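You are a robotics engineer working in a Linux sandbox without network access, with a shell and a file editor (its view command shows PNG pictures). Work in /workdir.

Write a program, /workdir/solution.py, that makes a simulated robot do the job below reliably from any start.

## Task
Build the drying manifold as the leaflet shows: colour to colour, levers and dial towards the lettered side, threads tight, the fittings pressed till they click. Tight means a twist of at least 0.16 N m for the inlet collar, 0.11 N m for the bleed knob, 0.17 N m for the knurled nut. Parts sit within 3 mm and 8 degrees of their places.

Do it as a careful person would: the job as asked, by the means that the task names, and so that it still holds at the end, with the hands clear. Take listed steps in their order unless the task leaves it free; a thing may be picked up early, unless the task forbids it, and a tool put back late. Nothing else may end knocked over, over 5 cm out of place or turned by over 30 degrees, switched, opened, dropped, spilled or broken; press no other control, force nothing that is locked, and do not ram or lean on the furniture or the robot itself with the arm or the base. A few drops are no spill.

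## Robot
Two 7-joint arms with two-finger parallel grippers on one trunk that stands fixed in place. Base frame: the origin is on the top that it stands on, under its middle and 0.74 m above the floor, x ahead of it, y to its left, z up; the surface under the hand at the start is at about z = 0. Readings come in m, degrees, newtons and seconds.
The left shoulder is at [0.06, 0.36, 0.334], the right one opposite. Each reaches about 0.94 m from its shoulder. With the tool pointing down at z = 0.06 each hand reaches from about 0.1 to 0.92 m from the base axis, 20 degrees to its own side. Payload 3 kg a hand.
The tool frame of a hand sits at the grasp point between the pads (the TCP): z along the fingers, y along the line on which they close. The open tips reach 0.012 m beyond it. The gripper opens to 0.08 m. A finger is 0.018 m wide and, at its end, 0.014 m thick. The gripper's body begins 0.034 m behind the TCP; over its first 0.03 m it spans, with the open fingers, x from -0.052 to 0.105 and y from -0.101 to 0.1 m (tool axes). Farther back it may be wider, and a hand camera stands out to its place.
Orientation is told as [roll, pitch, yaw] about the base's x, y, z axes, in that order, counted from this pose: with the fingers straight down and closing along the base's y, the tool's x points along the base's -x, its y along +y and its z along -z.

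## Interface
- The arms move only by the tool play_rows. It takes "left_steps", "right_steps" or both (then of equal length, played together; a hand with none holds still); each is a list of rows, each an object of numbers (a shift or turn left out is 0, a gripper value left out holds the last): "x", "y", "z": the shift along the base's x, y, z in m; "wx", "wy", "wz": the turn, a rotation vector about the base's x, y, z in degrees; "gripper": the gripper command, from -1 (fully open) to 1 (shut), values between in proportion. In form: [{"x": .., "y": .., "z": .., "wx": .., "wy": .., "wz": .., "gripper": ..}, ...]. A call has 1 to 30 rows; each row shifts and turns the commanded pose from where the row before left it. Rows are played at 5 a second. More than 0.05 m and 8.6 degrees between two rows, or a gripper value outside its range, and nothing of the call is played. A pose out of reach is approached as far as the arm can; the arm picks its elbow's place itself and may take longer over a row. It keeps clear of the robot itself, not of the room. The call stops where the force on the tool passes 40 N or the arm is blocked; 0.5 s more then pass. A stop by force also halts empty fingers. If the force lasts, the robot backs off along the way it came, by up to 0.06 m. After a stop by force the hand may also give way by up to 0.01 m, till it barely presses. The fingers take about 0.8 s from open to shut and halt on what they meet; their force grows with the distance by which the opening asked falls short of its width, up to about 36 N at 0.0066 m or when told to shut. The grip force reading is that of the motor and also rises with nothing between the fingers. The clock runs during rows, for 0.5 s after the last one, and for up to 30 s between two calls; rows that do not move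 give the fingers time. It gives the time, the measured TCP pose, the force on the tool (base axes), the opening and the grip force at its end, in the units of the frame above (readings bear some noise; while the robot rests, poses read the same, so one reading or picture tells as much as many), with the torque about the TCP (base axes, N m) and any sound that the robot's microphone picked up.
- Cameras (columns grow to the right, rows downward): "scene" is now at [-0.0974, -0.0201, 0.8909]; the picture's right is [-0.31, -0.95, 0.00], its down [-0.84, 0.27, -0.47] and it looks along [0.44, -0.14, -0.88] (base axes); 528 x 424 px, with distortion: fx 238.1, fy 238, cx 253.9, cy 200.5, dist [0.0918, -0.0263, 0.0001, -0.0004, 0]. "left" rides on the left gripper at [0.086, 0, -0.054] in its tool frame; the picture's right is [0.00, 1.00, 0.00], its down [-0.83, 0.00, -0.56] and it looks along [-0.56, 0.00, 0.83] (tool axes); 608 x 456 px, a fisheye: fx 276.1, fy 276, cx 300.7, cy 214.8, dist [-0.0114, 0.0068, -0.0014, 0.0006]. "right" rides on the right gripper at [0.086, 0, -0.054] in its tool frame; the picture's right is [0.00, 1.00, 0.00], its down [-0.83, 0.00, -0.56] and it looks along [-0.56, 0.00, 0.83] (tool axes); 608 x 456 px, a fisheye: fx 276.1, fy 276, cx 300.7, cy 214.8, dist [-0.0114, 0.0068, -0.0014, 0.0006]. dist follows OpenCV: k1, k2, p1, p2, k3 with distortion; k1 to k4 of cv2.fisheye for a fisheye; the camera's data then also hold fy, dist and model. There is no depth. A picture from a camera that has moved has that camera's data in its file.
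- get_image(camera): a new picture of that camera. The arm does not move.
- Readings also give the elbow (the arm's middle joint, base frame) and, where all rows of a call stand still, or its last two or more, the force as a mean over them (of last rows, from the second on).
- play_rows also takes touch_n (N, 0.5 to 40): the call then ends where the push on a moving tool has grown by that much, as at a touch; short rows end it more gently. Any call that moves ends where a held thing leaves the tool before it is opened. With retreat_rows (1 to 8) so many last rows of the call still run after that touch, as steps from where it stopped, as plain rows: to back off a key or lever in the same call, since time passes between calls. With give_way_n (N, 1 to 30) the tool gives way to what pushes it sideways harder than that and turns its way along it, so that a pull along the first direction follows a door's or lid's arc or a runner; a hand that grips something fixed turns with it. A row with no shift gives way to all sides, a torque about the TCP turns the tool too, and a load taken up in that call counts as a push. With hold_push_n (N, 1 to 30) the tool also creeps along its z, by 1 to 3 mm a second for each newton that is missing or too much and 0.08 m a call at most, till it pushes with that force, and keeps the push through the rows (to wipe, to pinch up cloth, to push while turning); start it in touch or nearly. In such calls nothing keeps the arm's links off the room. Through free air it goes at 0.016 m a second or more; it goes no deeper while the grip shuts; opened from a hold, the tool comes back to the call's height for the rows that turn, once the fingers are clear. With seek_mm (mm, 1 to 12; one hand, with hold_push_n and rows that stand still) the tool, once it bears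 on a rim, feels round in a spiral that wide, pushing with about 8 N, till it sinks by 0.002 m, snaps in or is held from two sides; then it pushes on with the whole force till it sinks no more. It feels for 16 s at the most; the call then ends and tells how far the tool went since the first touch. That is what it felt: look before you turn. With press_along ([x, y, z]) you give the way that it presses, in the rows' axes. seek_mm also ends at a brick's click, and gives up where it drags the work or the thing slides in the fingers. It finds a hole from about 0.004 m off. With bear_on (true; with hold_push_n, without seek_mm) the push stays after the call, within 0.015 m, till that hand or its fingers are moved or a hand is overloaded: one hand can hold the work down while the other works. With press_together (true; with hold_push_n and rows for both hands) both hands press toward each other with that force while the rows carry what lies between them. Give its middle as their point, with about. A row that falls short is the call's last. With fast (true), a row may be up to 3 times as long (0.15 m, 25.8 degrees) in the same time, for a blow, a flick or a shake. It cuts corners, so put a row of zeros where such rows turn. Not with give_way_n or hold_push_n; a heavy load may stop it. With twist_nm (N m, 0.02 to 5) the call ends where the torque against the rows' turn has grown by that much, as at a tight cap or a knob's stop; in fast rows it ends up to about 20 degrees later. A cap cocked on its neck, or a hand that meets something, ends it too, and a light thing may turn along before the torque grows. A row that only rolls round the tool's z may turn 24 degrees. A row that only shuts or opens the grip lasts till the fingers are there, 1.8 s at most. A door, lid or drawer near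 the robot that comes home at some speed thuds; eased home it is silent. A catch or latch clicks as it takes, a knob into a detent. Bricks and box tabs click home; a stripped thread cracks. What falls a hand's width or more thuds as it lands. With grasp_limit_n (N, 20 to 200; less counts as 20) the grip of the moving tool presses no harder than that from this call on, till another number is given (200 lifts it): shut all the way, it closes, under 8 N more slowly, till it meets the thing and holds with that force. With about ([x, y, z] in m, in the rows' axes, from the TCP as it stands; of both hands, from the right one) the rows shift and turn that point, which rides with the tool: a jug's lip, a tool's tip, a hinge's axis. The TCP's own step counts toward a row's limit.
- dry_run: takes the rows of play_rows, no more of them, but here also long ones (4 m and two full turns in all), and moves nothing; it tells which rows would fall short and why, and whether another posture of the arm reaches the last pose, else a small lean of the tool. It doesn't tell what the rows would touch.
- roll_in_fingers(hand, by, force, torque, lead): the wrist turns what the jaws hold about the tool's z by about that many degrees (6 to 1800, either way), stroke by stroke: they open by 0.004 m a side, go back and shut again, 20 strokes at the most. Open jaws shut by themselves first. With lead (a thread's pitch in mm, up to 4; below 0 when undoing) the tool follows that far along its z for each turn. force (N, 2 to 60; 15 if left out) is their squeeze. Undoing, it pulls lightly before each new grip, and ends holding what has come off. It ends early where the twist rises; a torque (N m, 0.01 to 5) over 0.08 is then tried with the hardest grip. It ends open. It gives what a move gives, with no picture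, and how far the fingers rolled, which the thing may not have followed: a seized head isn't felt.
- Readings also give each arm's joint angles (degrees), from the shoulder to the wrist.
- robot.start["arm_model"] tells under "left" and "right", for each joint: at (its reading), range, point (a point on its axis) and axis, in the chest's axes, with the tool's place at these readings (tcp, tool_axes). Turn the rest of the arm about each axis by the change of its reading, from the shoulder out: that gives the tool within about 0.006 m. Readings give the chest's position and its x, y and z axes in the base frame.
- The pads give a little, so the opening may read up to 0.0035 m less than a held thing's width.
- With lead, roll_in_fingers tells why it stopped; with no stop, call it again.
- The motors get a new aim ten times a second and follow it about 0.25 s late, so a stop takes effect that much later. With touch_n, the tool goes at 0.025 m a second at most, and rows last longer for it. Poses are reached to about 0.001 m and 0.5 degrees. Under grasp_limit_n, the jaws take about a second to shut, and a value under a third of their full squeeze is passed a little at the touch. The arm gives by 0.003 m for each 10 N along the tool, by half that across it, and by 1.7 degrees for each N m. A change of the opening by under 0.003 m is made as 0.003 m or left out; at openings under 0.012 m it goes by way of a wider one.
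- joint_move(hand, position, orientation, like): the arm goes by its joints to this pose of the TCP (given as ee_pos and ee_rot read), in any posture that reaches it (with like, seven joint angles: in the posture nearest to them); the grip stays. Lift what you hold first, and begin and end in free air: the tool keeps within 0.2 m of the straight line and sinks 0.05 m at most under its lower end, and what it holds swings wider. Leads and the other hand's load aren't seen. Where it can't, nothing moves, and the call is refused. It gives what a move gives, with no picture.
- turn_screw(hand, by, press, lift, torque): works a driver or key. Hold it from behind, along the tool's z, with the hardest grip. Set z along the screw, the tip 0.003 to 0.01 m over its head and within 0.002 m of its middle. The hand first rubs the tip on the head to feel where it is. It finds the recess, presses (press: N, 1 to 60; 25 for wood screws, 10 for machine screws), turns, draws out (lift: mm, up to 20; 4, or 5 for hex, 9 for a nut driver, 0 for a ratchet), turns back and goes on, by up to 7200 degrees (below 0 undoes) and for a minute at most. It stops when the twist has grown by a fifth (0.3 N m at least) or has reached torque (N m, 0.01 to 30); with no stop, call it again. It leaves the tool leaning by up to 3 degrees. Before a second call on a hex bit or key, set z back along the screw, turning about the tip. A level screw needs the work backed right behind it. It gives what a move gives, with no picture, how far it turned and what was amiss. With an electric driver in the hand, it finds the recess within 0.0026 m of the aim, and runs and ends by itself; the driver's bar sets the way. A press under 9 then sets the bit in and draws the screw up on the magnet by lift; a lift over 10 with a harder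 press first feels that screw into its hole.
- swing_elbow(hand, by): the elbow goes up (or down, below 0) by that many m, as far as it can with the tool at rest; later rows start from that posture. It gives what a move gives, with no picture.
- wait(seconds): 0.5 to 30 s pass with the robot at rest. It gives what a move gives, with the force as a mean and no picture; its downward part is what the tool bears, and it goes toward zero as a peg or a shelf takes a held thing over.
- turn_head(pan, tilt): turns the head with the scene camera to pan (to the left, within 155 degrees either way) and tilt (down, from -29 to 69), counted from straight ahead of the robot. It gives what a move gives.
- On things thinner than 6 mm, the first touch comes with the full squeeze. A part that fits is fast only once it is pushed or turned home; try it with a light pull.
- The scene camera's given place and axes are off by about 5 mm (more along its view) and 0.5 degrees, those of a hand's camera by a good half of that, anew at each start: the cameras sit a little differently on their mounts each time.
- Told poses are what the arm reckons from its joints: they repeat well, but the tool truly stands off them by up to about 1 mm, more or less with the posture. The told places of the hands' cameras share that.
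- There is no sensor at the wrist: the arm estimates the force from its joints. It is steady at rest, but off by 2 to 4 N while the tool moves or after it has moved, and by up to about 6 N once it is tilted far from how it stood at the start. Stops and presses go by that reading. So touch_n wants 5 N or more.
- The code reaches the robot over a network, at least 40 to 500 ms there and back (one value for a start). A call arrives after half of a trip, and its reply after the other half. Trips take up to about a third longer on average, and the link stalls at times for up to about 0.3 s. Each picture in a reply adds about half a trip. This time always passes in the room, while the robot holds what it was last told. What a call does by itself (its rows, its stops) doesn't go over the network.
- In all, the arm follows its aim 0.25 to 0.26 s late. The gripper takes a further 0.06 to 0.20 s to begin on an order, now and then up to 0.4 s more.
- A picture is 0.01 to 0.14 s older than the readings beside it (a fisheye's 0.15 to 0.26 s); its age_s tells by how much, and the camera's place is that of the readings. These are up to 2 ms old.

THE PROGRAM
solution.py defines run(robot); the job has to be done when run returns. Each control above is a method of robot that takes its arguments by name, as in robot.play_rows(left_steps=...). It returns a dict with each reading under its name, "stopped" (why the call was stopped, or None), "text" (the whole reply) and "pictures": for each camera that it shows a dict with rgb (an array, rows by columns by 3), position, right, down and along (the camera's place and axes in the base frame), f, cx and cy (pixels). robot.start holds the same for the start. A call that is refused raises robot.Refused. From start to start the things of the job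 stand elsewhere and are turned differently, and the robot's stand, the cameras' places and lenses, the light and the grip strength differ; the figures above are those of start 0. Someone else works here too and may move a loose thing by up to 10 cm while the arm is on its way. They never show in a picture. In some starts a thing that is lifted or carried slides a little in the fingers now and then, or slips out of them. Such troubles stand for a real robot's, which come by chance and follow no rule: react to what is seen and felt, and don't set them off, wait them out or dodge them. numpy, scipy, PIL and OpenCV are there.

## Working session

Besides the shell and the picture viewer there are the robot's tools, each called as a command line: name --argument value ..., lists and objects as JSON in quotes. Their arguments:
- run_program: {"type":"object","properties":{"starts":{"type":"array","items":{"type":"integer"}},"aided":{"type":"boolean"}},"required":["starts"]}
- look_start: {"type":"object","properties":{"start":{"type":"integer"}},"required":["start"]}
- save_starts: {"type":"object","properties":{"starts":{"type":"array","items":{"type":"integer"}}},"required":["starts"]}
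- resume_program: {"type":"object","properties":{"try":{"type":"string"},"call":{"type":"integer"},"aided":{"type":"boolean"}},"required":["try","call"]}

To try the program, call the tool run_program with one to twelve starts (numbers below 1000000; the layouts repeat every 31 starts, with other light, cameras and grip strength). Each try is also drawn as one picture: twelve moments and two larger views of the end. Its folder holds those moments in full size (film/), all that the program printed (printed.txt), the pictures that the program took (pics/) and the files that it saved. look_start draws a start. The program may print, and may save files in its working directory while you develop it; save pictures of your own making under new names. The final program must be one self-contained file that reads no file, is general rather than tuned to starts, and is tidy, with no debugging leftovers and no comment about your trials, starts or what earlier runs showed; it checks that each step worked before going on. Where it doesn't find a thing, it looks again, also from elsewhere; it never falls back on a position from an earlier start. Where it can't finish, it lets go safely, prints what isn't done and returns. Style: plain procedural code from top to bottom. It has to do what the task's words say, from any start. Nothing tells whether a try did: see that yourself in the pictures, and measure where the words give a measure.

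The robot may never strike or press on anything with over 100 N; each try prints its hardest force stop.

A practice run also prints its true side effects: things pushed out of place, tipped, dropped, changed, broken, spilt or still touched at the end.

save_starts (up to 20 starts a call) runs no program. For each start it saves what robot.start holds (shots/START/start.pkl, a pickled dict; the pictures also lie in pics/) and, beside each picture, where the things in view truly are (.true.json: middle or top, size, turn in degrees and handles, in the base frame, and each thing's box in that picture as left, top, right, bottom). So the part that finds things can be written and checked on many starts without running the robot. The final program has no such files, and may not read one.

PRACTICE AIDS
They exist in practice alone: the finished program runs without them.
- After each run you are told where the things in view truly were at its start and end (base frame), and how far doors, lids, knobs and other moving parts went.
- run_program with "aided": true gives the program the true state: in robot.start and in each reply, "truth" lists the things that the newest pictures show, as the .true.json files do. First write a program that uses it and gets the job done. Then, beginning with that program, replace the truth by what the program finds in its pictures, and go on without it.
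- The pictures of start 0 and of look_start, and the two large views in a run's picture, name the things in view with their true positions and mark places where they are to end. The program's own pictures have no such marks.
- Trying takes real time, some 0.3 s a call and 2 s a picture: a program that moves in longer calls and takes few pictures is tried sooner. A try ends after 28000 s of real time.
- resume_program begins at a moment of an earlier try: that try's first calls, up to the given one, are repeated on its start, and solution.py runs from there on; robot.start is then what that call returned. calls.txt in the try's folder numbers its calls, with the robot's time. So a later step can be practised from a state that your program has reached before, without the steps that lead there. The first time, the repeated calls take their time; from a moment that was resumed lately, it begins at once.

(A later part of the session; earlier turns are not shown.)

```bash
cd /workdir && cat dev/parts/70_work.py | head -c 29000
```

```text
# ---------------------------------------------------------------- handling

def gripping(hand, across):
    return -4 * MM < width(hand) - across < 2 * MM


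def empty(hand):
    return width(hand) < 3 * MM


def carry(hand, goal, onward=()):
    travel(hand, goal, None, onward)
    require(gripping(hand, held_by(hand)['width']), 'it left the fingers')


def take(hand, part, grip):
    """Shuts the fingers on a resting part, after a last look from just above it."""
    shape, pose = SHAPES[part['kind']], part['pose']
    goal = pose @ grip['pose']
    again = any(apart(goal, earlier)[0] < 0.02 for _, earlier in part['tried'])
    part['tried'].append((hand, goal))
    park(OTHER[hand])
    travel(hand, backed(goal, 0.05), grip['opening'], [goal])
    views, screens = [photograph(hand)], near(surroundings(part), centre(part), 0.12)
    seen = refine(shape, pose, views, screens, (2 * MM, 2 * MM, 1e-6, 1e-3, 1e-3, 3), (5, 3, 2))
    if likeness(shape, seen, views, screens)[0] > 0.2:
        pose, goal = seen, seen @ grip['pose']
    else:
        require(again, 'it is no longer there')
    feel(hand, backed(goal, 0.035))
    require(feel(hand, goal), 'the fingers met something')
    move(hand, [goal], touch_n=6)
    jaws(hand, 0)
    if not (gripping(hand, grip['width']) or grip['end'] == 'any' and 7 * MM < width(hand) < grip['width']):
        if empty(hand):
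            world['misses'].append(centre(part))
            part.update(last=centre(part), pose=None, seater=None, rolled=0)
        jaws(hand, grip['opening'])
        raise Setback('the fingers did not close on it')
    hold = inverse(tool(hand)) @ pose
    hold[1, 3] = inverse(grip['pose'])[1, 3]
    part.update(hand=hand, hold=hold, width=grip['width'], last=centre(part), rested=pose, pose=None)


def pick(hand, part, grip):
    take(hand, part, grip)
    move(hand, [raised(tool(hand), 0.04)])
    require(not empty(hand), 'it left the fingers')


def release(part):
    """Opens the fingers a little and draws the hand back."""
    hand = part['hand']
    pose = tool(hand) @ part['hold']
    jaws(hand, min(max(width(hand), part['width'] - MM) + 0.01, 0.08))
    part.update(hand=None, pose=pose)
    move(hand, [backed(tool(hand), 0.05)])


def put_down(part):
    hand = part['hand']
    goal = laydown(hand, part)
    travel(hand, raised(goal, 0.04), None, [goal])
    require(not empty(hand), 'it left the fingers')
    feel(hand, raised(goal, 5 * MM))
    creep(hand, raised(goal, -MM), 5)
    release(part)


def push(part, hand, start, step, sink=0.0):
    """Moves a part towards the open with the shut fingers: pushes it with their side, or sinks onto it and rolls it."""
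    part['tried'].append((hand, start))
    park(OTHER[hand])
    travel(hand, backed(start, 0.05), 0, [start, shift(step) @ start])
    feel(hand, backed(start, 0.03))
    require(feel(hand, start), 'the fingers met something')
    move(hand, [raised(start, -sink)])
    level = tool(hand)[2, 3]
    feel(hand, raised(shift(step) @ start, level - start[2, 3]), 7)
    part['pose'] = shift((0.5 if sink else 0.8) * (tool(hand) - start)[:3, 3] * (1, 1, 0)) @ part['pose']
    eased = raised(tool(hand), 2 * sink) if sink else shift(-0.1 * step) @ tool(hand)
    move(hand, [eased, backed(eased, 0.05)])


def free(part):
    """Moves a part into the open; if no hand gets at it, moves a neighbour away or pushes the part out."""
    first, stroke = way_out(part)
    if stroke:
        push(part, *stroke)
        return
    if first is not part:
        locate(first)
    taking = any_taking(first, surroundings(first))
    require(taking, 'no hand can get at it')
    pick(taking[0], first, taking[1])
    put_down(first)


def regard(part, views, give):
    """Corrects the pose of a part in the fingers, which can slide and turn only between their faces."""
    shape, at = SHAPES[part['kind']], tool(part['hand'])
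    hands = [each for hand in HANDS for each in placed(hand_shape(width(hand)), tool(hand))[:2]]
    pose = at @ part['hold']
    axes = frame(pose[:3, 3], pose[:3, 2], cross(at[:3, 1], pose[:3, 2]))
    pose = refine(shape, pose, views, hands, give, (8, 6, 4), axes)
    pose = refine(shape, aimed(shape, pose, views, hands, 45), views, hands, give, (4, 3, 2), axes)
    part['hold'] = inverse(at) @ pose
    return likeness(shape, pose, views, hands)[0]


def hand_over(part):
    """Passes a part that is held by its foot to the other hand, which takes it by its top."""
    giver, taker = part['hand'], OTHER[part['hand']]
    found = meeting(giver, part, part['hold'])
    require(found, 'the hands cannot meet')
    give, grip = found
    carry(giver, give, [backed(give, 0.06)])
    meet = give @ part['hold'] @ grip['pose']
    travel(taker, backed(meet, 0.12), grip['width'] + 0.012, [meet])
    require(move(taker, [backed(meet, 0.05)]), 'the hands cannot meet')
    seen = regard(part, [photograph(taker), photograph(giver)], (3 * MM, MM, 3 * MM, 1, 6, 10))
    require(seen > 0.22, 'it has turned in the fingers')
    pose = tool(giver) @ part['hold']
    move(taker, [backed(pose @ grip['pose'], 0.03)])
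    require(feel(taker, pose @ grip['pose'], 8), 'the hands cannot meet')
    move(taker, [pose @ grip['pose']], touch_n=8)
    hold = inverse(tool(taker)) @ pose
    jaws(taker, 0)
    if not gripping(taker, grip['width']):
        jaws(taker, grip['width'] + 0.012)
        raise Setback('the other hand did not close on it')
    jaws(giver, part['width'] + 0.012)
    part.update(hand=taker, hold=hold, width=grip['width'], rested=shift(part['rested'][:3, 3]))
    move(giver, [backed(tool(giver), 0.06)])
    park(giver)


def fetch(part):
    """Gets a part into a hand, held by its top."""
    for _ in range(6):
        locate(part)
        chosen = plan(part)
        if chosen:
            pick(chosen[0], part, chosen[1])
            if not straight(chosen[1]):
                hand_over(part)
            return
        free(part)
    raise Setback('no hand can get at it')


def prepare(part):
    """Moves a part into the open now if it would be hard to take in its turn."""
    for _ in range(5):
        if part['pose'] is not None and part['score'] > SURE and in_its_turn(part, part['pose'], easy_to_take):
            return
        locate(part)
        if in_its_turn(part, part['pose'], easy_to_take):
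            return
        free(part)


# ---------------------------------------------------------------- mounting

# How far above its seat (mm) each part meets the rim, and how far where it rests once it has gone in.
ENTRIES = {'filter': (24, 0), 'collar': (26, 6), 'eye': (21, 0), 'nut': (17, 8), 'knob': (12, 9)}
PUSH_FIT = (13, 5)
# For each thread: the turn (degrees) that it takes, half a stroke, and the fingertips' level (mm).
THREADS = {'collar': (1080, 60, 41), 'nut': (2150, 33, 10), 'knob': (2150, 60, 15)}


def rise(part):
    """How far the held part's foot is above its seat."""
    return (tool(part['hand']) @ part['hold'])[2, 3] - seat_of(part)[2, 3]


def bear_down(hand, force):
    """Presses along the tool till it sinks no more."""
    for _ in range(4):
        before = tool(hand)[2, 3]
        play(hand, still(5), hold_push_n=force)
        if before - tool(hand)[2, 3] < 3 * MM:
            return


def ease(hand):
    """Takes the load off the tool where it stands, so that it doesn't jerk the part when the fingers open."""
    play(hand, still(7), hold_push_n=4, give_way_n=4)


def seated_parts(*but):
    return [each for part in world['parts'] if part['seater'] and part['pose'] is not None
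            and not any(part is other for other in but) for each in body(part)]


def peck(part, level):
    """Sets a part down anew round the spot where it met the rim, till it sinks; rubbing would turn what it stands on."""
    hand = part['hand']
    above = raised(tool(hand), 2 * MM)
    for index in range(2, 14):
        if rise(part) > level:
            offset = turn(UP, 137.5 * index)[:3, 0] * 0.75 * MM * np.sqrt(index)
            move(hand, [raised(tool(hand), 2 * MM), shift(offset) @ above])
            bear_down(hand, 7)


def enter(part):
    """Lowers the held part into its place, feeling for it where it lands on the rim."""
    hand, kind = part['hand'], part['kind']
    rim, rest = np.array(ENTRIES.get(kind, PUSH_FIT)) * MM
    if seating(hand, part, part['hold']) is None:
        park(hand)
    spin = seating(hand, part, part['hold'])
    require(spin is not None, 'its seat is out of reach')
    for reach in (4, 6, 8):
        part['hold'] = squared(kind, part['hold'])
        goal = seat_of(part) @ turn(UP, spin) @ inverse(part['hold'])
        carry(hand, raised(goal, 0.105 - seat_of(part)[2, 3]), [goal])
        views = [photograph(hand)]
        sight_block(views, seated_parts() + placed(SHAPES[kind], tool(hand) @ part['hold']))
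        regard(part, views, (0.3 * MM, 0.1 * MM, 0.5 * MM, 0.1, 0.5, 10))
        part['hold'] = squared(kind, part['hold'])
        goal = seat_of(part) @ turn(UP, spin) @ inverse(part['hold'])
        feel(hand, raised(goal, rim + 5 * MM))
        creep(hand, raised(goal, -2 * MM), 6)
        bear_down(hand, 7)
        if family(kind) == 'tail':
            peck(part, (rim + rest) / 2)
        if rise(part) > (rim + rest) / 2:
            play(hand, still(10), hold_push_n=8, seek_mm=reach)
        require(gripping(hand, part['width']), 'it left the fingers')
        if rise(part) < (rim + rest) / 2:
            part['seater'] = hand
            return
    raise Setback('it did not go in')


def rolling(angle, step):
    count = int(abs(angle) / step) + 1
    return [{'wz': float(angle / count)} for _ in range(count)]


def wind(part, middle, half, step, twist):
    """Takes a new grip on a threaded part and turns it on, from half degrees before the middle to as many beyond it.

    Tells whether the twist rose by that much."""
    hand = part['hand']
    jaws(hand, part['width'] + 8 * MM)
    offset, off_turn = gap(tool(hand), middle)
    play(hand, [row_of(offset, off_turn * (1, 1, 0))] + rolling(half + off_turn[2], 23) + [gripper(0)])
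    require(gripping(hand, part['width']) and apart(tool(hand), middle)[0] < 4 * MM, 'the fingers did not close on it')
    stopped = play(hand, rolling(-2 * half, step) + still(2), twist_nm=twist)['stopped']
    part['rolled'] += half - gap(middle, tool(hand))[1][2]
    return 'torque' in str(stopped)


def screw(part):
    """Turns a threaded part in strokes that clear its neighbours, short ones at the end, and tells whether it got tight."""
    hand, (turns, half, level) = part['hand'], THREADS[part['kind']]
    pose = tool(hand) @ part['hold']
    foot = np.r_[pose[:2, 3], seat_of(part)[2, 3]]
    middle = frame(foot + UP * (level + 12) * MM, -UP, tool(hand)[:3, 0])
    jaws(hand, part['width'] + 8 * MM)
    require(feel(hand, middle, 8), 'the fingers met something')
    part['hold'] = inverse(middle) @ frame(foot, UP, pose[:3, 0])
    firm, last = 0, max(part['rolled'], turns) + 0.4 * turns
    while firm < 3 and part['rolled'] < last:
        ending = firm or turns - 2 * half < part['rolled'] < turns + 150
        firm = firm + 1 if wind(part, middle, *((12, 12.5, 0.2) if ending else (half, 23, 0.3))) else 0
    return firm == 3 and part['rolled'] > 0.8 * turns


def press(part):
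    """Presses a fitting till it clicks; if it doesn't, rocks it between the fingers' faces, as it may sit askew."""
    hand = part['hand']
    for force, rock in ((26, 0), (30, 0), (28, 4), (28, 4), (28, -12), (28, -4)):
        if not state['clicked']:
            pivot = shift(UP * ((inverse(tool(hand)) @ seat_of(part))[2, 3] - 9 * MM))
            rocked = tool(hand) @ pivot @ turn(SIDEWAYS, rock) @ inverse(pivot)
            play(hand, rows_along(tool(hand), [rocked], 0.4 * MM) + still(9), hold_push_n=force, give_way_n=4)
    ease(hand)


def inspect(part, views):
    """Fits the pose of a part in its seat to the views and tells how well they show it there."""
    shape = SHAPES[part['kind']]
    sight_block(views, seated_parts())
    screens = near(surroundings(part), seat_of(part)[:3, 3], 0.12)
    pose = aimed(shape, frame(seat_of(part)[:3, 3], UP, part['pose'][:3, 0]), views, screens, 90)
    levels = np.arange(0, 0.013, MM)[:, None] * UP
    pose = shift(levels[likeness(shape, pose, views, screens, levels).argmax()]) @ pose
    poses = [pose] + [pose @ turn(UP, 180)] * (part['kind'] == 'gauge')
    poses = [refine(shape, each, views, screens, (0.3 * MM, 0.3 * MM, 2 * MM, 0.01, 0.01, 8), (5, 4, 3, 2)) for each in poses]
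    part['pose'] = max(poses, key=lambda each: likeness(shape, each, views, screens)[0])
    return likeness(shape, part['pose'], views, screens)[0]


def askew(part):
    """By how many degrees a lever or the dial misses the lettered side."""
    return heading((inverse(seat_of(part)) @ part['pose'])[:3, 0]) if family(part['kind']) in ('valve', 'gauge') else 0


def regain(part):
    """Takes hold of a part in its seat again: turns a fitting that has clicked the right way, draws out what is loose."""
    inspect(part, look_at(centre(part)))
    hand, error = part['seater'], askew(part)
    grip = grip_at(part['kind'], 'top', frame(0 * UP, -UP, inverse(part['hold'])[:3, 0]))
    under_tail = family(part['kind']) == 'valve' and world['parts'][-1]['mounted']
    take(hand, part, dict(grip, pose=raised(grip['pose'], 9 * MM * under_tail), opening=grip['width'] + 9 * MM))
    if state['clicked']:
        play(hand, rolling(-error, 3) + still(2))
    elif not play(hand, [{'z': MM}] * 12, touch_n=6)['stopped']:
        part.update(seater=None, rolled=0)


def mount(part):
    """Puts a part in its place, makes it fast and checks it; called again, it goes on from what it finds."""
    kind = part['kind']
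    if part['seater']:
        regain(part)
    else:
        fetch(part)
    if not part['seater']:
        state['clicked'] = False
        enter(part)
    if kind in ENTRIES:
        ease(part['hand'])
    else:
        press(part)
    tight = kind not in THREADS or screw(part)
    release(part)
    inspect(part, look_at(centre(part)) if kind == 'gauge' else [photograph(part['seater'])])
    require(tight, 'it is not tight')
    require(kind in ENTRIES or state['clicked'], 'it has not clicked')
    require(abs(askew(part)) < 4, 'it does not face the lettered side')
    part.update(pose=frame(seat_of(part)[:3, 3], UP, part['pose'][:3, 0]), mounted=True)


def straighten(valve):
    """Checks a valve's lever once the tails are on, and turns it back if it has gone round."""
    inspect(valve, look_at(centre(valve)))
    if abs(askew(valve)) > 5:
        valve['mounted'], state['clicked'] = False, True
        mount(valve)
    valve['mounted'] = True


def recover():
    """Lets go of what a hand still holds, where that is safe, and takes the hands away."""
    for hand in HANDS:
        part = held_by(hand)
        if part and part['seater']:
            release(part)
        elif part and empty(hand):
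            part.update(hand=None, last=tool(hand)[:3, 3] * (1, 1, 0) + UP * 0.02)
    for hand in sorted(HANDS, key=lambda hand: held_by(hand) is not None):
        if held_by(hand):
            put_down(held_by(hand))
        else:
            move(hand, [backed(tool(hand), 0.05)])
        park(hand)


def persist(name, action, *arguments):
    """Tries a step till it works, a few times at most, and tells whether it did."""
    for attempt in range(7):
        try:
            if attempt > 0:
                recover()
            if attempt == 4:
                survey()
            action(*arguments)
            return True
        except Exception as trouble:
            print(f'{name}: {trouble}')
    return False


def kit():
    """The parts in the leaflet's order, each with its seat in the block's frame; x points to the lettered side."""
    steps = [('filter', BACK_ROW, BORE, -16), ('collar', BACK_ROW, BORE, 0), ('eye', BACK_ROW, np.mean(STUDS), 0)]
    steps += [('nut', BACK_ROW, y, 4) for y in STUDS]
    steps += [('knob', BACK_ROW, KNOB_HOLE, -12), ('gauge', BACK_ROW, GAUGE_HOLE, -13)]
    steps += [('stopper', PORT_ROW, y, -13) for colour, y in PORTS if colour == 'black']
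    steps += [(f'{colour} {name}', PORT_ROW, y, z) for name, z in (('valve', -13), ('tail', 22))
              for colour, y in PORTS if colour != 'black']
    return [dict(kind=kind, seat=shift(np.array(place) * MM) @ turn(UP, 180), pose=None, last=None, hand=None,
                 seater=None, mounted=False, tried=[], rolled=0) for kind, *place in steps]


def run(robot):
    state.update(robot=robot, reading=robot.start, clicked=False)
    read_arms(robot.start)
    world.update(parts=kit(), cloths=[], misses=[])
    if persist('survey', survey):
        for part in world['parts']:
            if not persist(part['kind'], prepare, part):
                persist('letting go', recover)
        if all(persist(part['kind'], mount, part) for part in world['parts']):
            for part in world['parts']:
                if family(part['kind']) == 'valve':
                    persist(part['kind'], straighten, part)
    persist('letting go', recover)
    missing = [part['kind'] for part in world['parts'] if not part['mounted']]
    print('Not done: ' + ', '.join(missing) if missing else 'The manifold is built.')
```

```bash
cd /workdir && cat dev/parts/60_plan.py
```

```text
# ---------------------------------------------------------------- choosing grips

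# How each part is taken near its top and near its foot: the level (mm) that the fingers may reach, and its width there.
GRIPS = {'filter': ((27, 36), (21, 36)), 'collar': ((35, 34), (21, 56)), 'eye': ((40, 16), (34, 38)),
         'nut': ((10, 25), (5.5, 16)), 'knob': ((14, 26), (10, 7)), 'gauge': ((43, 18), (22, 14)),
         'stopper': ((18.5, 20), (11, 11.6)), 'valve': ((30, 20), (11, 11.6)), 'tail': ((28, 12), (21, 17))}
PUSH = 0.035
PAD = np.array([(x, 0, z) for x in (-9, 9) for z in (-6, 12)]) * MM
FLATS = {'valve': [AHEAD], 'gauge': [SIDEWAYS, -SIDEWAYS], 'eye': [SIDEWAYS, -SIDEWAYS]}
SPINS = {'valve': [0], 'gauge': [0], 'eye': [0, 180], 'nut': [90, -90]}


def grip_at(kind, end, rotation):
    """A grip near the top or the foot of a part, with the tool turned like this in the part's frame."""
    limit, across = np.array(GRIPS[family(kind)][end == 'foot']) * MM
    reach = apply(rotation, PAD)[:, 2]
    lever_hidden = family(kind) == 'valve' and end == 'top' and rotation[0, 0] < 0
    return dict(end=end, width=across, risk=3 * lever_hidden,
                pose=raised(rotation, limit - (reach.max() if end == 'foot' else reach.min())))


def upright(part):
    return abs(part['pose'][2, 2]) > 0.7


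def square_grips(part):
    """The grips from above that lie flat against a part."""
    shape, up = SHAPES[part['kind']], part['pose'][2, :3]
    rolls = range(0, 360, 15) if upright(part) else (heading(up), heading(up) + 180)
    if part['kind'] in ('eye', 'gauge'):
        rolls = range(0, 360, 90)
    turns = [turn(UP, roll) @ turn(SIDEWAYS, lean) @ FINGERS_DOWN for roll in rolls for lean in range(-180, 180, 15)]
    grips = [grip_at(part['kind'], end, each) for each in turns if each[:3, 2] @ up < -0.66 for end in ('top', 'foot')]
    return [grip for grip in grips if abs(clearance(placed(hand_shape(grip['width']), grip['pose']), shape)) < 0.8 * MM]


def pinches(part):
    """Grips across a lying part at any angle; it may turn in them, so they serve only to move it.

    Aslant, they are safe only near the part's middle."""
    middle = apply(part['pose'], SHAPES[part['kind']][0]['corners'].mean(axis=0))
    grid = level_grid(middle, 0.07, 0.07, MM)
    footprint = grid[heights(body(part), grid) > 0]
    grips = []
    for yaw, offset in itertools.product(range(0, 360, 15), (0, 4, -4, 9, -9, 16, -16)):
        axes = tool_down(middle, yaw) @ shift(AHEAD * offset * MM)
        points = apply(inverse(axes), footprint)
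        between = points[abs(points[:, 0]) < 10 * MM, 1]
        if len(between) > 80 and np.ptp(between) < 0.071:
            slant = abs(axes[:3, 1] @ part['pose'][:3, 2])
            risk = 3 + abs(offset) * (0.1 + 0.5 * slant) + 1.5 * (0.7 < slant < 0.95)
            centred = inverse(part['pose']) @ axes @ shift(SIDEWAYS * (between.min() + between.max()) / 2)
            grips += [dict(end='any', width=np.ptp(between) + MM, risk=risk, pose=centred @ turn(SIDEWAYS, lean))
                      for lean in range(-45, 46, 15)]
    return grips


def room_at(pose, opening, solid):
    """The room round the open hand at this pose and on its way there; below 0 where it would touch something."""
    shape = hand_shape(opening)
    if clearance(placed(shape, pose), solid) < 0.7 * MM:
        return -1
    return min(clearance(placed(shape, each), solid) for each in (raised(pose, 8 * MM), backed(pose, 0.025), backed(pose, 0.05)))


def fitted(grip, part, solid):
    """The grip clear of the ground, opened as wide and set as deep as there is room for; or None."""
    pose, shape = part['pose'] @ grip['pose'], body(part)
    if clearance(placed(hand_shape(grip['width'] + 5 * MM), raised(pose, 8 * MM)), solid) < 0:
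        return None
    for slack, shallower in np.array([(14, 0), (9, 0), (9, 3), (5, 0), (5, 3), (9, 9.5)]) * MM:
        opening = min(grip['width'] + slack, 0.08)
        tips = apply(pose, corners_of(hand_shape(opening)[:2]))
        lift = max(0, (heights(supports(), tips) + 1.5 * MM - tips[:, 2]).max()) + shallower
        goal = raised(pose, lift)
        tall = upright(part) and corners_of(shape)[:, 2].max() - tips[:, 2].min() - lift > 8 * MM
        deep = lift < 8.6 * MM if shallower < 4 * MM else tall
        room = room_at(goal, opening, solid) if deep else -1
        if room > min(3 * MM, slack / 4) and clearance(placed(hand_shape(opening), goal), shape) > 1.5 * MM:
            cost = (22 - min(room / MM, 8) - (slack - shallower) / MM) / 3
            return dict(grip, pose=inverse(part['pose']) @ goal, opening=opening, cost=cost)
    return None


def takings(part, grips, solid):
    """Those of these grips with which a hand can take a part where it rests, the best first."""
    solid = near(solid, centre(part), 0.25) + TABLE
    strains = {hand: strain(hand, centre(part)) for hand in HANDS}
    queue = sorted((grip['risk'] + angle_between(grip['pose'][:3, 2], -part['pose'][2, :3]) / 12, index, '', grip)
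                   for index, grip in enumerate(grips))
    while queue:
        cost, index, hand, grip = heapq.heappop(queue)
        if hand:
            if route(hand, backed(part['pose'] @ grip['pose'], 0.05), [part['pose'] @ grip['pose']]):
                yield hand, grip
            continue
        grip = fitted(grip, part, solid)
        for hand in HANDS if grip else ():
            goal = part['pose'] @ grip['pose']
            total = cost + grip['cost'] + sum(1 + 4 * (other == hand and apart(goal, pose)[1] < 25)
                                              for other, pose in part['tried'] if apart(goal, pose)[0] < 0.025)
            rank = total + 8 * (strains[hand] - min(strains.values())) + (1 + goal[0, 0]) / 4
            if total < 15 and strains[hand] < 0.42:
                heapq.heappush(queue, (rank, index, hand, dict(grip, cost=total)))


def any_taking(part, solid):
    """The best hand and grip with which to move a part at all, or None."""
    return next(takings(part, square_grips(part) + ([] if upright(part) else pinches(part)), solid), None)


def neighbours(part, within):
    """The loose parts round this one; first those that are near and tall."""
    loose = [other for other in world['parts'] if other is not part and other['pose'] is not None and not other['seater']]
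    return sorted((other for other in loose if length(centre(other) - centre(part)) < within),
                  key=lambda other: length(centre(other) - centre(part)) - 2 * centre(other)[2])[:4]


def in_the_way(part):
    """The loose parts that keep the hands from this one."""
    others = neighbours(part, 0.14)
    for count in range(1, len(others) + 1):
        taking = any_taking(part, surroundings(part, *others[:count]))
        if taking:
            goal = part['pose'] @ taking[1]['pose']
            return [other for other in others[:count] if room_at(goal, taking[1]['opening'], body(other)) < 3 * MM]
    return []


def pushes(part, solid, ways):
    """The steps in which a part can slide, each with how near it stays to what stands round it."""
    shape = body(part)
    axis, grid = np.array([each['corners'].mean(axis=0) for each in shape]), level_grid(centre(part), 0.12, 0.12, 4 * MM)
    above = heights(solid, grid) - corners_of(shape)[:, 2].min()
    walls, tall = grid[above > 4 * MM][:, :2], np.minimum(above[above > 4 * MM], 0.1)
    for way in ways:
        steps = [turn(UP, way)[:3, 0] * PUSH * share for share in (0.25, 0.5, 0.75, 1)]
        steps = list(itertools.takewhile(lambda step: clearance(placed(shape, shift(0.7 * step + 4 * MM * UP)), fixtures()) > -MM, steps))
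        room = [(length((axis + step)[:, None, :2] - walls) - 0.4 * tall).min(initial=0.06) for step in [0] + steps]
        if len(steps) > 1 and room[-1] > room[0] + MM:
            yield -np.mean(room[1:]) / MM, way, length(steps[-1])


def stroking(part, start, step, solid):
    """The hand that can make this step with its fingers shut, with the step; None if there is none or it has been tried."""
    if all(clearance(placed(hand_shape(0), shift(step * by) @ start), solid) > MM for by in (0.5, 1)):
        for hand in sorted(HANDS, key=lambda hand: strain(hand, start[:3, 3])):
            tried = any(other == hand and apart(start, pose)[0] < 8 * MM for other, pose in part['tried'])
            if not tried and route(hand, backed(start, 0.05), [start, shift(step) @ start]):
                return hand, start, step
    return None


def pushing(part):
    """The hand, its pose beside a part and the step with which it pushes the part farthest into the open; or None."""
    shape, solid = body(part), near(surroundings(part), centre(part), 0.25) + TABLE
    corners = np.vstack([corners_of(shape), shape[0]['corners'].mean(axis=0)])
    options = sorted((cost + abs(slant) / 8 + abs(aside) / 4 + abs(lean) / 8, way, far, slant, aside, roll, lean)
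                     for (cost, way, far), slant, aside, roll, lean in itertools.product(
                         pushes(part, solid, range(0, 360, 15)), (0, 15, -15, 30, -30), (0, 8, -8, 16, -16), range(0, 360, 90), (0, 20, -20)))
    for _, way, far, slant, aside, roll, lean in options:
        step, toward = turn(UP, way)[:3, 0] * far, turn(UP, way + slant)
        start = tool_down(corners[-1] + toward[:3, 1] * aside * MM, way + slant + roll, lean)
        tips = apply(start, corners_of(FINGERS)[corners_of(FINGERS)[:, 2] > 0])
        own, fingers = (apply(inverse(toward), points) for points in (corners, tips))
        beside = np.maximum(fingers[:, 1].min() - own[:, 1], own[:, 1] - fingers[:, 1].max())
        if beside[-1] > 0:
            continue
        back = toward[:3, 0] * (own[beside <= 0, 0].min() - fingers[:, 0].max() - 3.5 * MM)
        floor = heights(supports(), np.vstack([tips + back + step * by for by in (0, 0.5, 1)])).max() + 1.5 * MM
        start = shift(back + UP * (floor - tips[:, 2].min())) @ start
        on_end = abs(toward[:3, 0] @ part['pose'][:3, 2]) > 0.9 and beside[-1] < -4 * MM
        if floor < (corners[:, 2].max() - 2 * MM if on_end else corners[-1, 2] + 3 * MM) and room_at(start, 0, solid + shape) > MM:
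            stroke = stroking(part, start, step, solid)
            if stroke:
                return stroke
    return None


def rolling_out(part):
    """The hand, its pose on top of a lying round part and the step with which it rolls the part into the open; or None."""
    if upright(part) or family(part['kind']) not in ('tail', 'stopper'):
        return None
    shape, solid = body(part), near(surroundings(part), centre(part), 0.25) + TABLE
    crest = np.r_[shape[0]['corners'].mean(axis=0)[:2], corners_of(shape)[:, 2].max()]
    ways = sorted(pushes(part, solid, heading(part['pose'][:3, 2]) + np.array([90, -90])))
    for (_, way, _), (roll, sole), aside in itertools.product(ways, ((90, 28), (270, 28), (0, 18), (180, 18)), (0, 7, -7)):
        axes = turn(UP, way)[:3, :3]
        start = tool_down(crest + axes @ (4 - sole / 2, aside, 13.5) * MM, way + roll)
        stroke = room_at(start, 0, solid) > MM and stroking(part, start, axes[:, 0] * 2 * (sole - 8) * MM, solid)
        if stroke:
            return stroke + (3.5 * MM,)
    return None


def way_out(part):
    """The part to move first so as to free this one, with the stroke for it if it is not to be taken."""
    taking = any_taking(part, surroundings(part))
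    stroke = None if taking and taking[1]['cost'] < 7 else rolling_out(part)
    if taking or stroke:
        return part, stroke
    for other in in_the_way(part) + neighbours(part, 0.06):
        if any_taking(other, surroundings(other)):
            return other, None
    racked = upright(part) and on_rack(heights(supports(), centre(part)[None])[0])
    stroke = None if racked else pushing(part)
    if stroke:
        return part, stroke
    for other in neighbours(part, 0.14):
        if not other['tried'] and any_taking(other, surroundings(other)):
            return other, None
    raise Setback('no hand can get at it')


def squared(kind, hold):
    """The pose in the hand of a part that is held by its top: midway between the fingers and with its flats against them."""
    x = hold[:3, 0] if family(kind) == 'valve' else SIDEWAYS * np.sign(hold[1, 0]) if kind in FLATS else AHEAD
    return frame(hold[:3, 3] * (1, 0, 1), hold[:3, 2] * (1, 0, 1), x)


def seating(hand, part, hold):
    """The best turn about its seat for a part held like this, or None."""
    solid = near(surroundings(part), seat_of(part)[:3, 3], 0.25)
    opening = (GRIPS[family(part['kind'])][0][1] + 9) * MM
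    half = THREADS[part['kind']][1] if part['kind'] in THREADS else 10
    options = []
    for spin in SPINS.get(family(part['kind']), range(-180, 180, 15)):
        goal = seat_of(part) @ turn(UP, spin) @ inverse(squared(part['kind'], hold))
        room = room_at(goal, opening, solid)
        if room > MM:
            options.append((goal[0, 0] - min(room / MM, 10), spin, goal))
    return next((spin for _, spin, goal in sorted(options, key=lambda option: option[0])
                 if route(hand, raised(goal, 0.06), [goal @ turn(UP, by * half) for by in (0, 0.5, 1, 0, -0.5, -1)])), None)


def meeting(giver, part, hold):
    """The giving hand's pose and the other hand's grip for handing a part over, or None."""
    kind, gives = part['kind'], inverse(hold)
    solid = surroundings(part) + TABLE
    takes = [grip_at(kind, 'top', frame(0 * UP, -UP, x)) for x in FLATS.get(family(kind), [gives[:3, 1], -gives[:3, 1]])]
    takes = [grip for grip in takes if seating(OTHER[giver], part, inverse(grip['pose'])) is not None and clearance(
        placed(hand_shape(grip['width'] + 0.012), grip['pose']), placed(hand_shape(GRIPS[family(kind)][1][1] * MM), gives)) > MM]
    pair = frame(gives[:3, 3], gives[:3, 2] + UP, gives[:3, 2] - UP + 0.01 * gives[:3, 0])
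    facing = frame(0 * UP, SIDEWAYS * (1 if giver == 'right' else -1), -UP)
    for roll, yaw, ahead, grip in itertools.product((0, 20, -20, 45, -45, 90, -90, 135, -135, 180), (0, 25, -25), (0.38, 0.46), takes):
        pose = shift([ahead, 0, 0.22]) @ turn(UP, yaw) @ turn(SIDEWAYS, roll) @ facing @ inverse(pair)
        give, take = pose @ gives, pose @ grip['pose']
        hands = placed(hand_shape(0.04), give) + placed(hand_shape(0.04), take)
        if (max(give[2, 2], take[2, 2]) < 0.1 and clearance(hands, solid) > 0.02 and route(giver, give, [backed(give, 0.06)])
                and route(OTHER[giver], backed(take, 0.12), [take])):
            return give, grip
    return None


def straight(grip):
    return grip['end'] == 'top' and grip['pose'][2, 2] < -0.999


def by_foot(grip):
    return grip['end'] == 'foot' and grip['pose'][2, 2] > -0.01 and grip['pose'][2, 0] < 0.01


def plan(part):
    """The hand and grip with which a part gets to its seat, straight or by way of the other hand; or None."""
    grips = square_grips(part)
    for hand, grip in itertools.islice(takings(part, filter(straight, grips), surroundings(part)), 8):
        if seating(hand, part, inverse(grip['pose'])) is not None:
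            return hand, grip
    for hand, grip in itertools.islice(takings(part, filter(by_foot, grips), surroundings(part)), 8):
        if meeting(hand, part, inverse(grip['pose'])):
            return hand, grip
    return None


def in_its_turn(part, pose, question):
    """The answer to a question about a part at this pose, once the parts before it are mounted."""
    poses = [other['pose'] for other in world['parts']]
    for other in itertools.takewhile(lambda other: other is not part, world['parts']):
        other['pose'] = seat_of(other)
    part['pose'] = pose
    answer = question(part)
    for other, before in zip(world['parts'], poses):
        other['pose'] = before
    return answer


def easy_to_take(part):
    taking = any_taking(part, surroundings(part))
    return taking is not None and taking[1]['cost'] < 7


def free_spots(part):
    """Level places within both arms' reach, the roomiest first."""
    grid = level_grid(np.array([0.36, 0, 0]), 0.2, 0.3, 5 * MM)
    grid[..., 2] = heights(surroundings(part), grid)
    flat = cv2.morphologyEx(np.float32(grid[..., 2]), cv2.MORPH_GRADIENT, np.ones((3, 3))) < MM
    room = 5 * MM * cv2.distanceTransform(np.uint8(flat & (grid[..., 2] < BOARD_TOP + MM)), cv2.DIST_L2, 5)
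    worth = (np.minimum(room, 0.045) - 0.15 * length(grid - (0.26, 0, 0)) + 0.05) * (room > 0.02)
    for hand in HANDS:
        worth *= length(grid[..., :2] - arms[hand]['points'][0][:2]) > 0.29
    spots = []
    for index in np.argsort(-worth.ravel())[:(worth > 0).sum()]:
        spot = grid.reshape(-1, 3)[index]
        if len(spots) < 20 and all(length((spot - other)[:2]) > 0.035 for other in spots + [part['last']]):
            spots.append(spot)
    return spots


def laydown(hand, part):
    """Where this hand can put its part down, lying as it did, so that it is easy to take again; at worst its old place."""
    shape, hold, solid = SHAPES[part['kind']], part['hold'], surroundings(part) + TABLE
    opening = min(np.ptp(apply(hold, corners_of(shape))[:, 1]) + 8 * MM, 0.08)
    options = []
    for spot, yaw in itertools.product(free_spots(part), (0, 90, -90, 180, 45, -45, 135, -135)):
        pose = resting(shape, turn(UP, yaw) @ shift(-part['rested'][:3, 3]) @ part['rested'], spot)
        goal = pose @ inverse(hold)
        goal = raised(goal, max(0, spot[2] + 1.5 * MM - apply(goal, corners_of(hand_shape(opening)))[:, 2].min()))
        if (room_at(goal, opening, solid) > 3 * MM and clearance(placed(shape, raised(pose, 0.012)), solid) > 0.01
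                and route(hand, raised(goal, 0.04), [goal, backed(goal, 0.05), raised(backed(goal, 0.05), 0.1)], True)):
            chosen = in_its_turn(part, pose, plan)
            options.append((chosen[1]['cost'] if chosen else 99, goal))
            if options[-1][0] < 2 or len(options) == 16:
                break
    return min(options, key=lambda option: option[0], default=(0, part['rested'] @ inverse(hold)))[1]
```

```bash
cd /workdir && cat dev/parts/55_look.py dev/parts/15_shapes.py
```

```text
# ---------------------------------------------------------------- looking

CAMERA_AT = np.array([0.086, 0, -0.054])
CAMERA_ALONG = np.array([-0.56, 0, 0.83])


def strain(hand, point):
    """How far a point lies from the distance at which the arm works best."""
    return abs(length(point[:2] - arms[hand]['points'][0][:2]) - 0.48)


def look_from(hand, eye, yaw, pitch):
    """A view from as near to eye as the arm gets, or None."""
    pose = tool_down(eye, yaw, pitch) @ shift(-CAMERA_AT)
    inward = unit(np.r_[0.42, 0.25 if hand == 'left' else -0.25, pose[2, 3]] - pose[:3, 3])
    for step in np.arange(0, 0.15, 0.02):
        path = route(hand, shift(inward * step) @ pose)
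        if path:
            move(hand, path, 0.08)
            return photograph(hand)
    return None


def look_at(point, count=2, first_yaw=0):
    """Close views of a point from sides that differ."""
    screens = [each for each in surroundings() if not near([each], point, 0.012)] + placed(BLOCK_BODY, world['block'])
    ring = point + np.array([(0, 0, 0), (0.02, 0, 0), (-0.02, 0, 0), (0, 0.02, 0), (0, -0.02, 0)])
    options = []
    for hand, yaw, pitch, distance in itertools.product(
            HANDS, range(first_yaw, first_yaw + 360, 30), range(-30, 46, 15), (0.17, 0.21, 0.26, 0.31)):
        pose = tool_down(point, yaw, pitch) @ shift(-CAMERA_AT - CAMERA_ALONG * distance)
        eye = apply(pose, CAMERA_AT)
        if lift_needed(hand_shape(0.08), pose) < 0.012:
            hidden = (cast(screens, eye, unit(ring - eye))[1] < length(ring - eye) - 5 * MM).sum()
            options.append((hidden + 20 * distance + abs(pitch - 5) / 20 + 6 * strain(hand, backed(pose, 0.2)[:3, 3]), hand, pose, unit(eye - point)))
    views, sides = [], []
    for _, hand, pose, side in sorted(options, key=lambda option: option[0])[:250]:
        if len(views) < count and all(angle_between(side, other) > 40 for other in sides):
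            if route(hand, pose):
                park(OTHER[hand])
                path = route(hand, pose, ask=True)
                if path and move(hand, path, 0.08):
                    views.append(photograph(hand))
                    sides.append(side)
    return views


def seat_of(part):
    return world['block'] @ part['seat']


def place_block(block):
    """Notes the block's pose; what sits in it goes along."""
    for part in world['parts']:
        if part['seater'] and part['pose'] is not None:
            part['pose'] = block @ inverse(world['block']) @ part['pose']
    world['block'] = block


def sight_block(views, screens):
    """Fits the block's pose anew; if it has been shifted far, searches for it round its old place."""
    block = world['block']
    for _ in range(2):
        block = refine(BLOCK_FACE, block, views, screens, (3 * MM, 3 * MM, 1e-6, 1e-3, 1e-3, 1.5), (8, 5, 3, 2.5))
        if likeness(BLOCK_FACE, block, views, screens)[0] > 0.35:
            place_block(block)
            return
        block = search(BLOCK_FACE, [block @ turn(UP, yaw) for yaw in range(-8, 9, 2)], views, screens, 0.03, 3 * MM)[0][1]
    raise Setback('the block is not where it was')


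# The survey's views: ahead and aside of the board's middle, height, yaw and pitch; the first two see the cloths.
SURVEY = [(0.14, 0.37, 0.28, 90, 25), (0.08, 0.37, 0.28, 90, 25), (0.07, 0.27, 0.24, 0, 20), (-0.08, 0.27, 0.24, 0, 34),
          (-0.085, 0.08, 0.24, 0, 34), (0.085, 0.08, 0.24, 0, 15), (0.05, 0.06, 0.21, 80, 15), (0.05, 0.13, 0.21, -90, 5)]


def sweep(hand, stations):
    """One hand's views over its half of the board."""
    side = 1 if hand == 'left' else -1
    park(OTHER[hand])
    views = [look_from(hand, world['board'][:3, 3] * (1, 1, 0) + (x, side * y, z), side * yaw, pitch)
             for x, y, z, yaw, pitch in stations]
    return [view for view in views if view]


def survey():
    """Finds the block, the board, the cloths and the parts, and calibrates the hands' cameras."""
    for hand in HANDS:
        hoist(hand)
        park(hand)
    found = sight_kit(photograph('scene'))
    require(found, 'the block is not in sight')
    place_block(found[0])
    world['board'] = found[1]
    views = {hand: sweep(hand, SURVEY) for hand in HANDS}
    for hand in HANDS:
        place_block(calibrate(hand, views[hand], found[0]))
    both = views['left'] + views['right']
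    sight_block(both, [])
    world['board'] = refine(BOARD, world['board'], both, placed(BLOCK_BODY, world['block']),
                            (0.01, 0.01, 1e-6, 1e-3, 1e-3, 2), (16, 10, 6, 3))
    world['cloths'] = []
    world['cloths'] = [each for hand in HANDS for each in find_cloths(views[hand][:2])]
    find_parts(both, world['board'][:3, 3] + 0.02 * AHEAD, 0.3, 0.4)


def refit(part, pose, views):
    """The pose near this one at which the views show a part, with its likeness."""
    kind, spot = part['kind'], apply(pose, middle_of(SHAPES[part['kind']]))
    screens = near(surroundings(part), spot, 0.09)
    pose = settle(SHAPES[kind], pose, views, screens)
    return max((belief(kind, pose, views, screens), pose), best_at(kind, spot, views, screens), key=lambda result: result[0])


def confirm(part, views):
    """Fits a part and its neighbours anew, as they may have rolled; it loses its pose if the views don't show it there."""
    spot, pose, others = centre(part), part['pose'], neighbours(part, 0.1)
    part.update(pose=None, last=spot)
    for other in others:
        before = likeness(SHAPES[other['kind']], other['pose'], views, near(surroundings(other), centre(other), 0.09))[0]
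        score, moved = refit(other, other['pose'], views) if before < 0.5 else (0, None)
        if score > max(SURE, before + 0.1) and not overlaps(other, moved):
            other['pose'] = moved
    score, pose = refit(part, pose, views)
    if score > SURE and not overlaps(part, pose):
        part.update(pose=pose, score=score)
    else:
        world['misses'].append(spot)


def locate(part):
    """Looks closely at a part; if it isn't where it was seen last, looks for it nearby and then everywhere."""
    for search_round in range(3):
        if part['pose'] is None and search_round < 2 and part['last'] is not None:
            find_parts(look_at(part['last'], 3, 15 * search_round), part['last'], 0.15, 0.15)
        if part['pose'] is None:
            views = [view for hand in HANDS for view in sweep(hand, SURVEY[2:])]
            find_parts(views, world['board'][:3, 3] + 0.02 * AHEAD, 0.36, 0.45)
        views = [] if part['pose'] is None else look_at(centre(part), 2, 15 * search_round)
        if views:
            confirm(part, views)
        if part['pose'] is not None:
            return
    raise Setback('not found')


# ---------------------------------------------------------------- shapes, as lists of convex pieces (sizes in mm)

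def piece(corners, paint):
    corners = np.asarray(corners, float) * MM
    planes = np.unique(ConvexHull(corners).equations.round(6), axis=0)
    return dict(corners=corners, normals=planes[:, :3], offsets=planes[:, 3], paint=paint)


def brick(xs, ys, zs, paint):
    return piece([(x, y, z) for x in xs for y in ys for z in zs], paint)


def drum(radius, ends, paint, at=(0, 0), axis=2):
    """A cylinder along one of the three axes."""
    angles = np.radians(np.arange(9, 360, 18))
    ring = at + 1.006 * radius * np.c_[np.cos(angles), np.sin(angles)]
    return piece(np.vstack([np.insert(ring, axis, end, axis=1) for end in ends]), paint)


def disc(radius, level, paint, at=(0, 0), axis=2):
    return drum(radius, (level - 0.05, level + 0.05), paint, at, axis)


def placed(shape, pose):
    moved = []
    for each in shape:
        normals = each['normals'] @ pose[:3, :3].T
        moved.append(dict(each, corners=apply(pose, each['corners']), normals=normals,
                          offsets=each['offsets'] - normals @ pose[:3, 3]))
    return moved


def corners_of(shape):
    return np.vstack([each['corners'] for each in shape])


def middle_of(shape):
    corners = corners_of(shape)
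    return (corners.min(axis=0) + corners.max(axis=0)) / 2


def size_of(shape):
    return min(length(np.ptp(corners_of(shape), axis=0)), 0.1)


def cast(shape, origin, directions):
    """For each ray the piece that it meets first (-1 for none) and how far off that is."""
    nearest, met = np.full(len(directions), 9.0), np.full(len(directions), -1)
    for index, each in enumerate(shape):
        slope = each['normals'] @ directions.T + 1e-12
        reach = -(each['normals'] @ origin + each['offsets'])[:, None] / slope
        enter = np.where(slope < 0, reach, -9).max(axis=0)
        hit = (enter < np.where(slope > 0, reach, 9).min(axis=0)) & (enter > 0) & (enter < nearest)
        nearest[hit], met[hit] = enter[hit], index
    return met, nearest


def separations(one, two):
    """For each piece of one shape how far each piece of the other lies outside its farthest face."""
    beyond = np.vstack([each['normals'] for each in one]) @ corners_of(two).T
    beyond = np.minimum.reduceat(beyond, np.cumsum([0] + [len(each['corners']) for each in two[:-1]]), axis=1)
    beyond += np.concatenate([each['offsets'] for each in one])[:, None]
    return np.maximum.reduceat(beyond, np.cumsum([0] + [len(each['normals']) for each in one[:-1]]), axis=0)


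def clearance(one, two):
    """The least gap between two shapes, below 0 where they overlap."""
    return np.maximum(separations(one, two), separations(two, one).T).min()


FINGERS = [piece([(x * half, side * y, z) for x in (1, -1) for half, thick, z in ((9, 14, 12), (10.5, 27, -34))
                  for y in (0, thick)], None) for side in (1, -1)]
PALM = [piece([(x * half, y, z) for x in (1, -1) for y in (-101, 101) for half, z in ((20, -34), (30, -60), (32, -100))], None),
        brick((-52, -20), (-18, 18), (-48, -84), None),
        piece([(x, y, z) for y in (-16, 16) for x, z in ((98, -48), (111, -68), (75, -62), (90, -100))], None),
        piece([(x, y, z) for y in (-10, 10) for x, z in ((82, -65), (28, -87), (28, -102), (85, -80))], None),
        drum(48, (-100, -260), None)]


def hand_shape(opening):
    return placed(FINGERS[:1], shift(SIDEWAYS * opening / 2)) + placed(FINGERS[1:], shift(-SIDEWAYS * opening / 2)) + PALM


PORTS = [('red', 120), ('blue', 72), ('black', 24), ('yellow', -24), ('black', -72), ('green', -120)]
PORT_ROW, BACK_ROW = -38, 28
BORE, STUDS, GAUGE_HOLE, KNOB_HOLE = 112, (50, -34), -78, -124
BLOCK_TOP, BOARD_TOP, RACK_FLOOR = 49 * MM, 9 * MM, 12 * MM
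LIKE_ENOUGH, SURE = 0.3, 0.4

BLOCK_BODY = [brick((-64, 64), (-150, 150), (-40, -0.1), 'orange')]
BLOCK_FACE = BLOCK_BODY + [disc(15, 0, colour, (PORT_ROW, y)) for colour, y in PORTS]
BLOCK = BLOCK_FACE + [drum(23.5, (0, 8), 'black', (BACK_ROW, BORE))] + [
    drum(2.4, (0, 21), 'mirror', (BACK_ROW, y)) for y in STUDS]
BOARD = [brick((-169, 169), (-317, 317), (-9, 0), 'wood'),
         brick((-47, 55), (166, 310), (0, 16), 'rack'), brick((-40, 55), (-314, -170), (0, 16), 'rack')]
TABLE = [brick((-2000, 2000), (-2000, 2000), (-500, 0), None)]
LEAFLET = [piece([(x, y, z) for y in (-213, 213) for x, z in ((171, -9), (326, 262), (335, 262), (335, -9))], None)]
ARM_FOOT = [drum(62, (0, 400), None), piece([(x, y * side, z) for side in (1, -1) for x, y, z in (
    (74, 30, 0), (45, 72, 0), (-150, 97, 0), (62, 25, 140), (25, 62, 140), (-150, 70, 110))], None)]


def valve(colour):
    return [drum(10, (13, 48), colour), drum(5.8, (0, 13), colour), brick((14.5, 18), (-3.5, 3.5), (16.5, 38.5), 'lever')]


def tail(colour):
    return [drum(8.5, (13, 26), colour), drum(5, (0, 13), colour), drum(6, (26, 46), colour)]


SHAPES = {
    'filter': [drum(17.5, (3, 39), 'pleats'), drum(18, (0, 3), 'black'), drum(18, (39, 42), 'black')],
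    'collar': [drum(28, (0, 33), 'black'), drum(17, (33, 50), 'black')],
    'eye': [brick((-13, 13), (-56, 56), (0, 4), 'slate'), brick((-8, 8), (-19, 19), (44, 56), 'black')]
    + [brick((-8, 8), (y - 3, y + 3), (4, 44), 'black') for y in (-16, 16)]
    + [disc(4, 4, 'gap', (0, y)) for y in (-42, 42)],
    'nut': [drum(12.5, (7, 19), 'mirror'), drum(8, (0, 7), 'mirror'), disc(12.5, 19, 'steel'), disc(12.5, 7, 'steel'),
            disc(8, 0, 'steel'), disc(3, 19.1, 'hole'), disc(3, -0.1, 'hole')],
    'knob': [drum(13, (12, 26), 'mirror'), drum(3.5, (0, 12), 'brass'), disc(13, 26, 'white'), disc(13, 12, 'white')],
    'gauge': [drum(20, (-9, 9), 'mirror', (0, 45), 0), drum(7, (13, 26), 'brass'), drum(5, (0, 13), 'brass'),
              disc(20, 9, 'face', (0, 45), 0), disc(20, -9, 'face', (0, 45), 0), disc(2.2, 9.2, 'hole', (0, 45), 0)],
    'stopper': [drum(10, (13, 28), 'black'), drum(5.8, (0, 13), 'black')]}
COLOURS = [colour for colour, _ in PORTS if colour != 'black']
SHAPES.update({colour + ' valve': valve(colour) for colour in COLOURS})
SHAPES.update({colour + ' tail': tail(colour) for colour in COLOURS})
```

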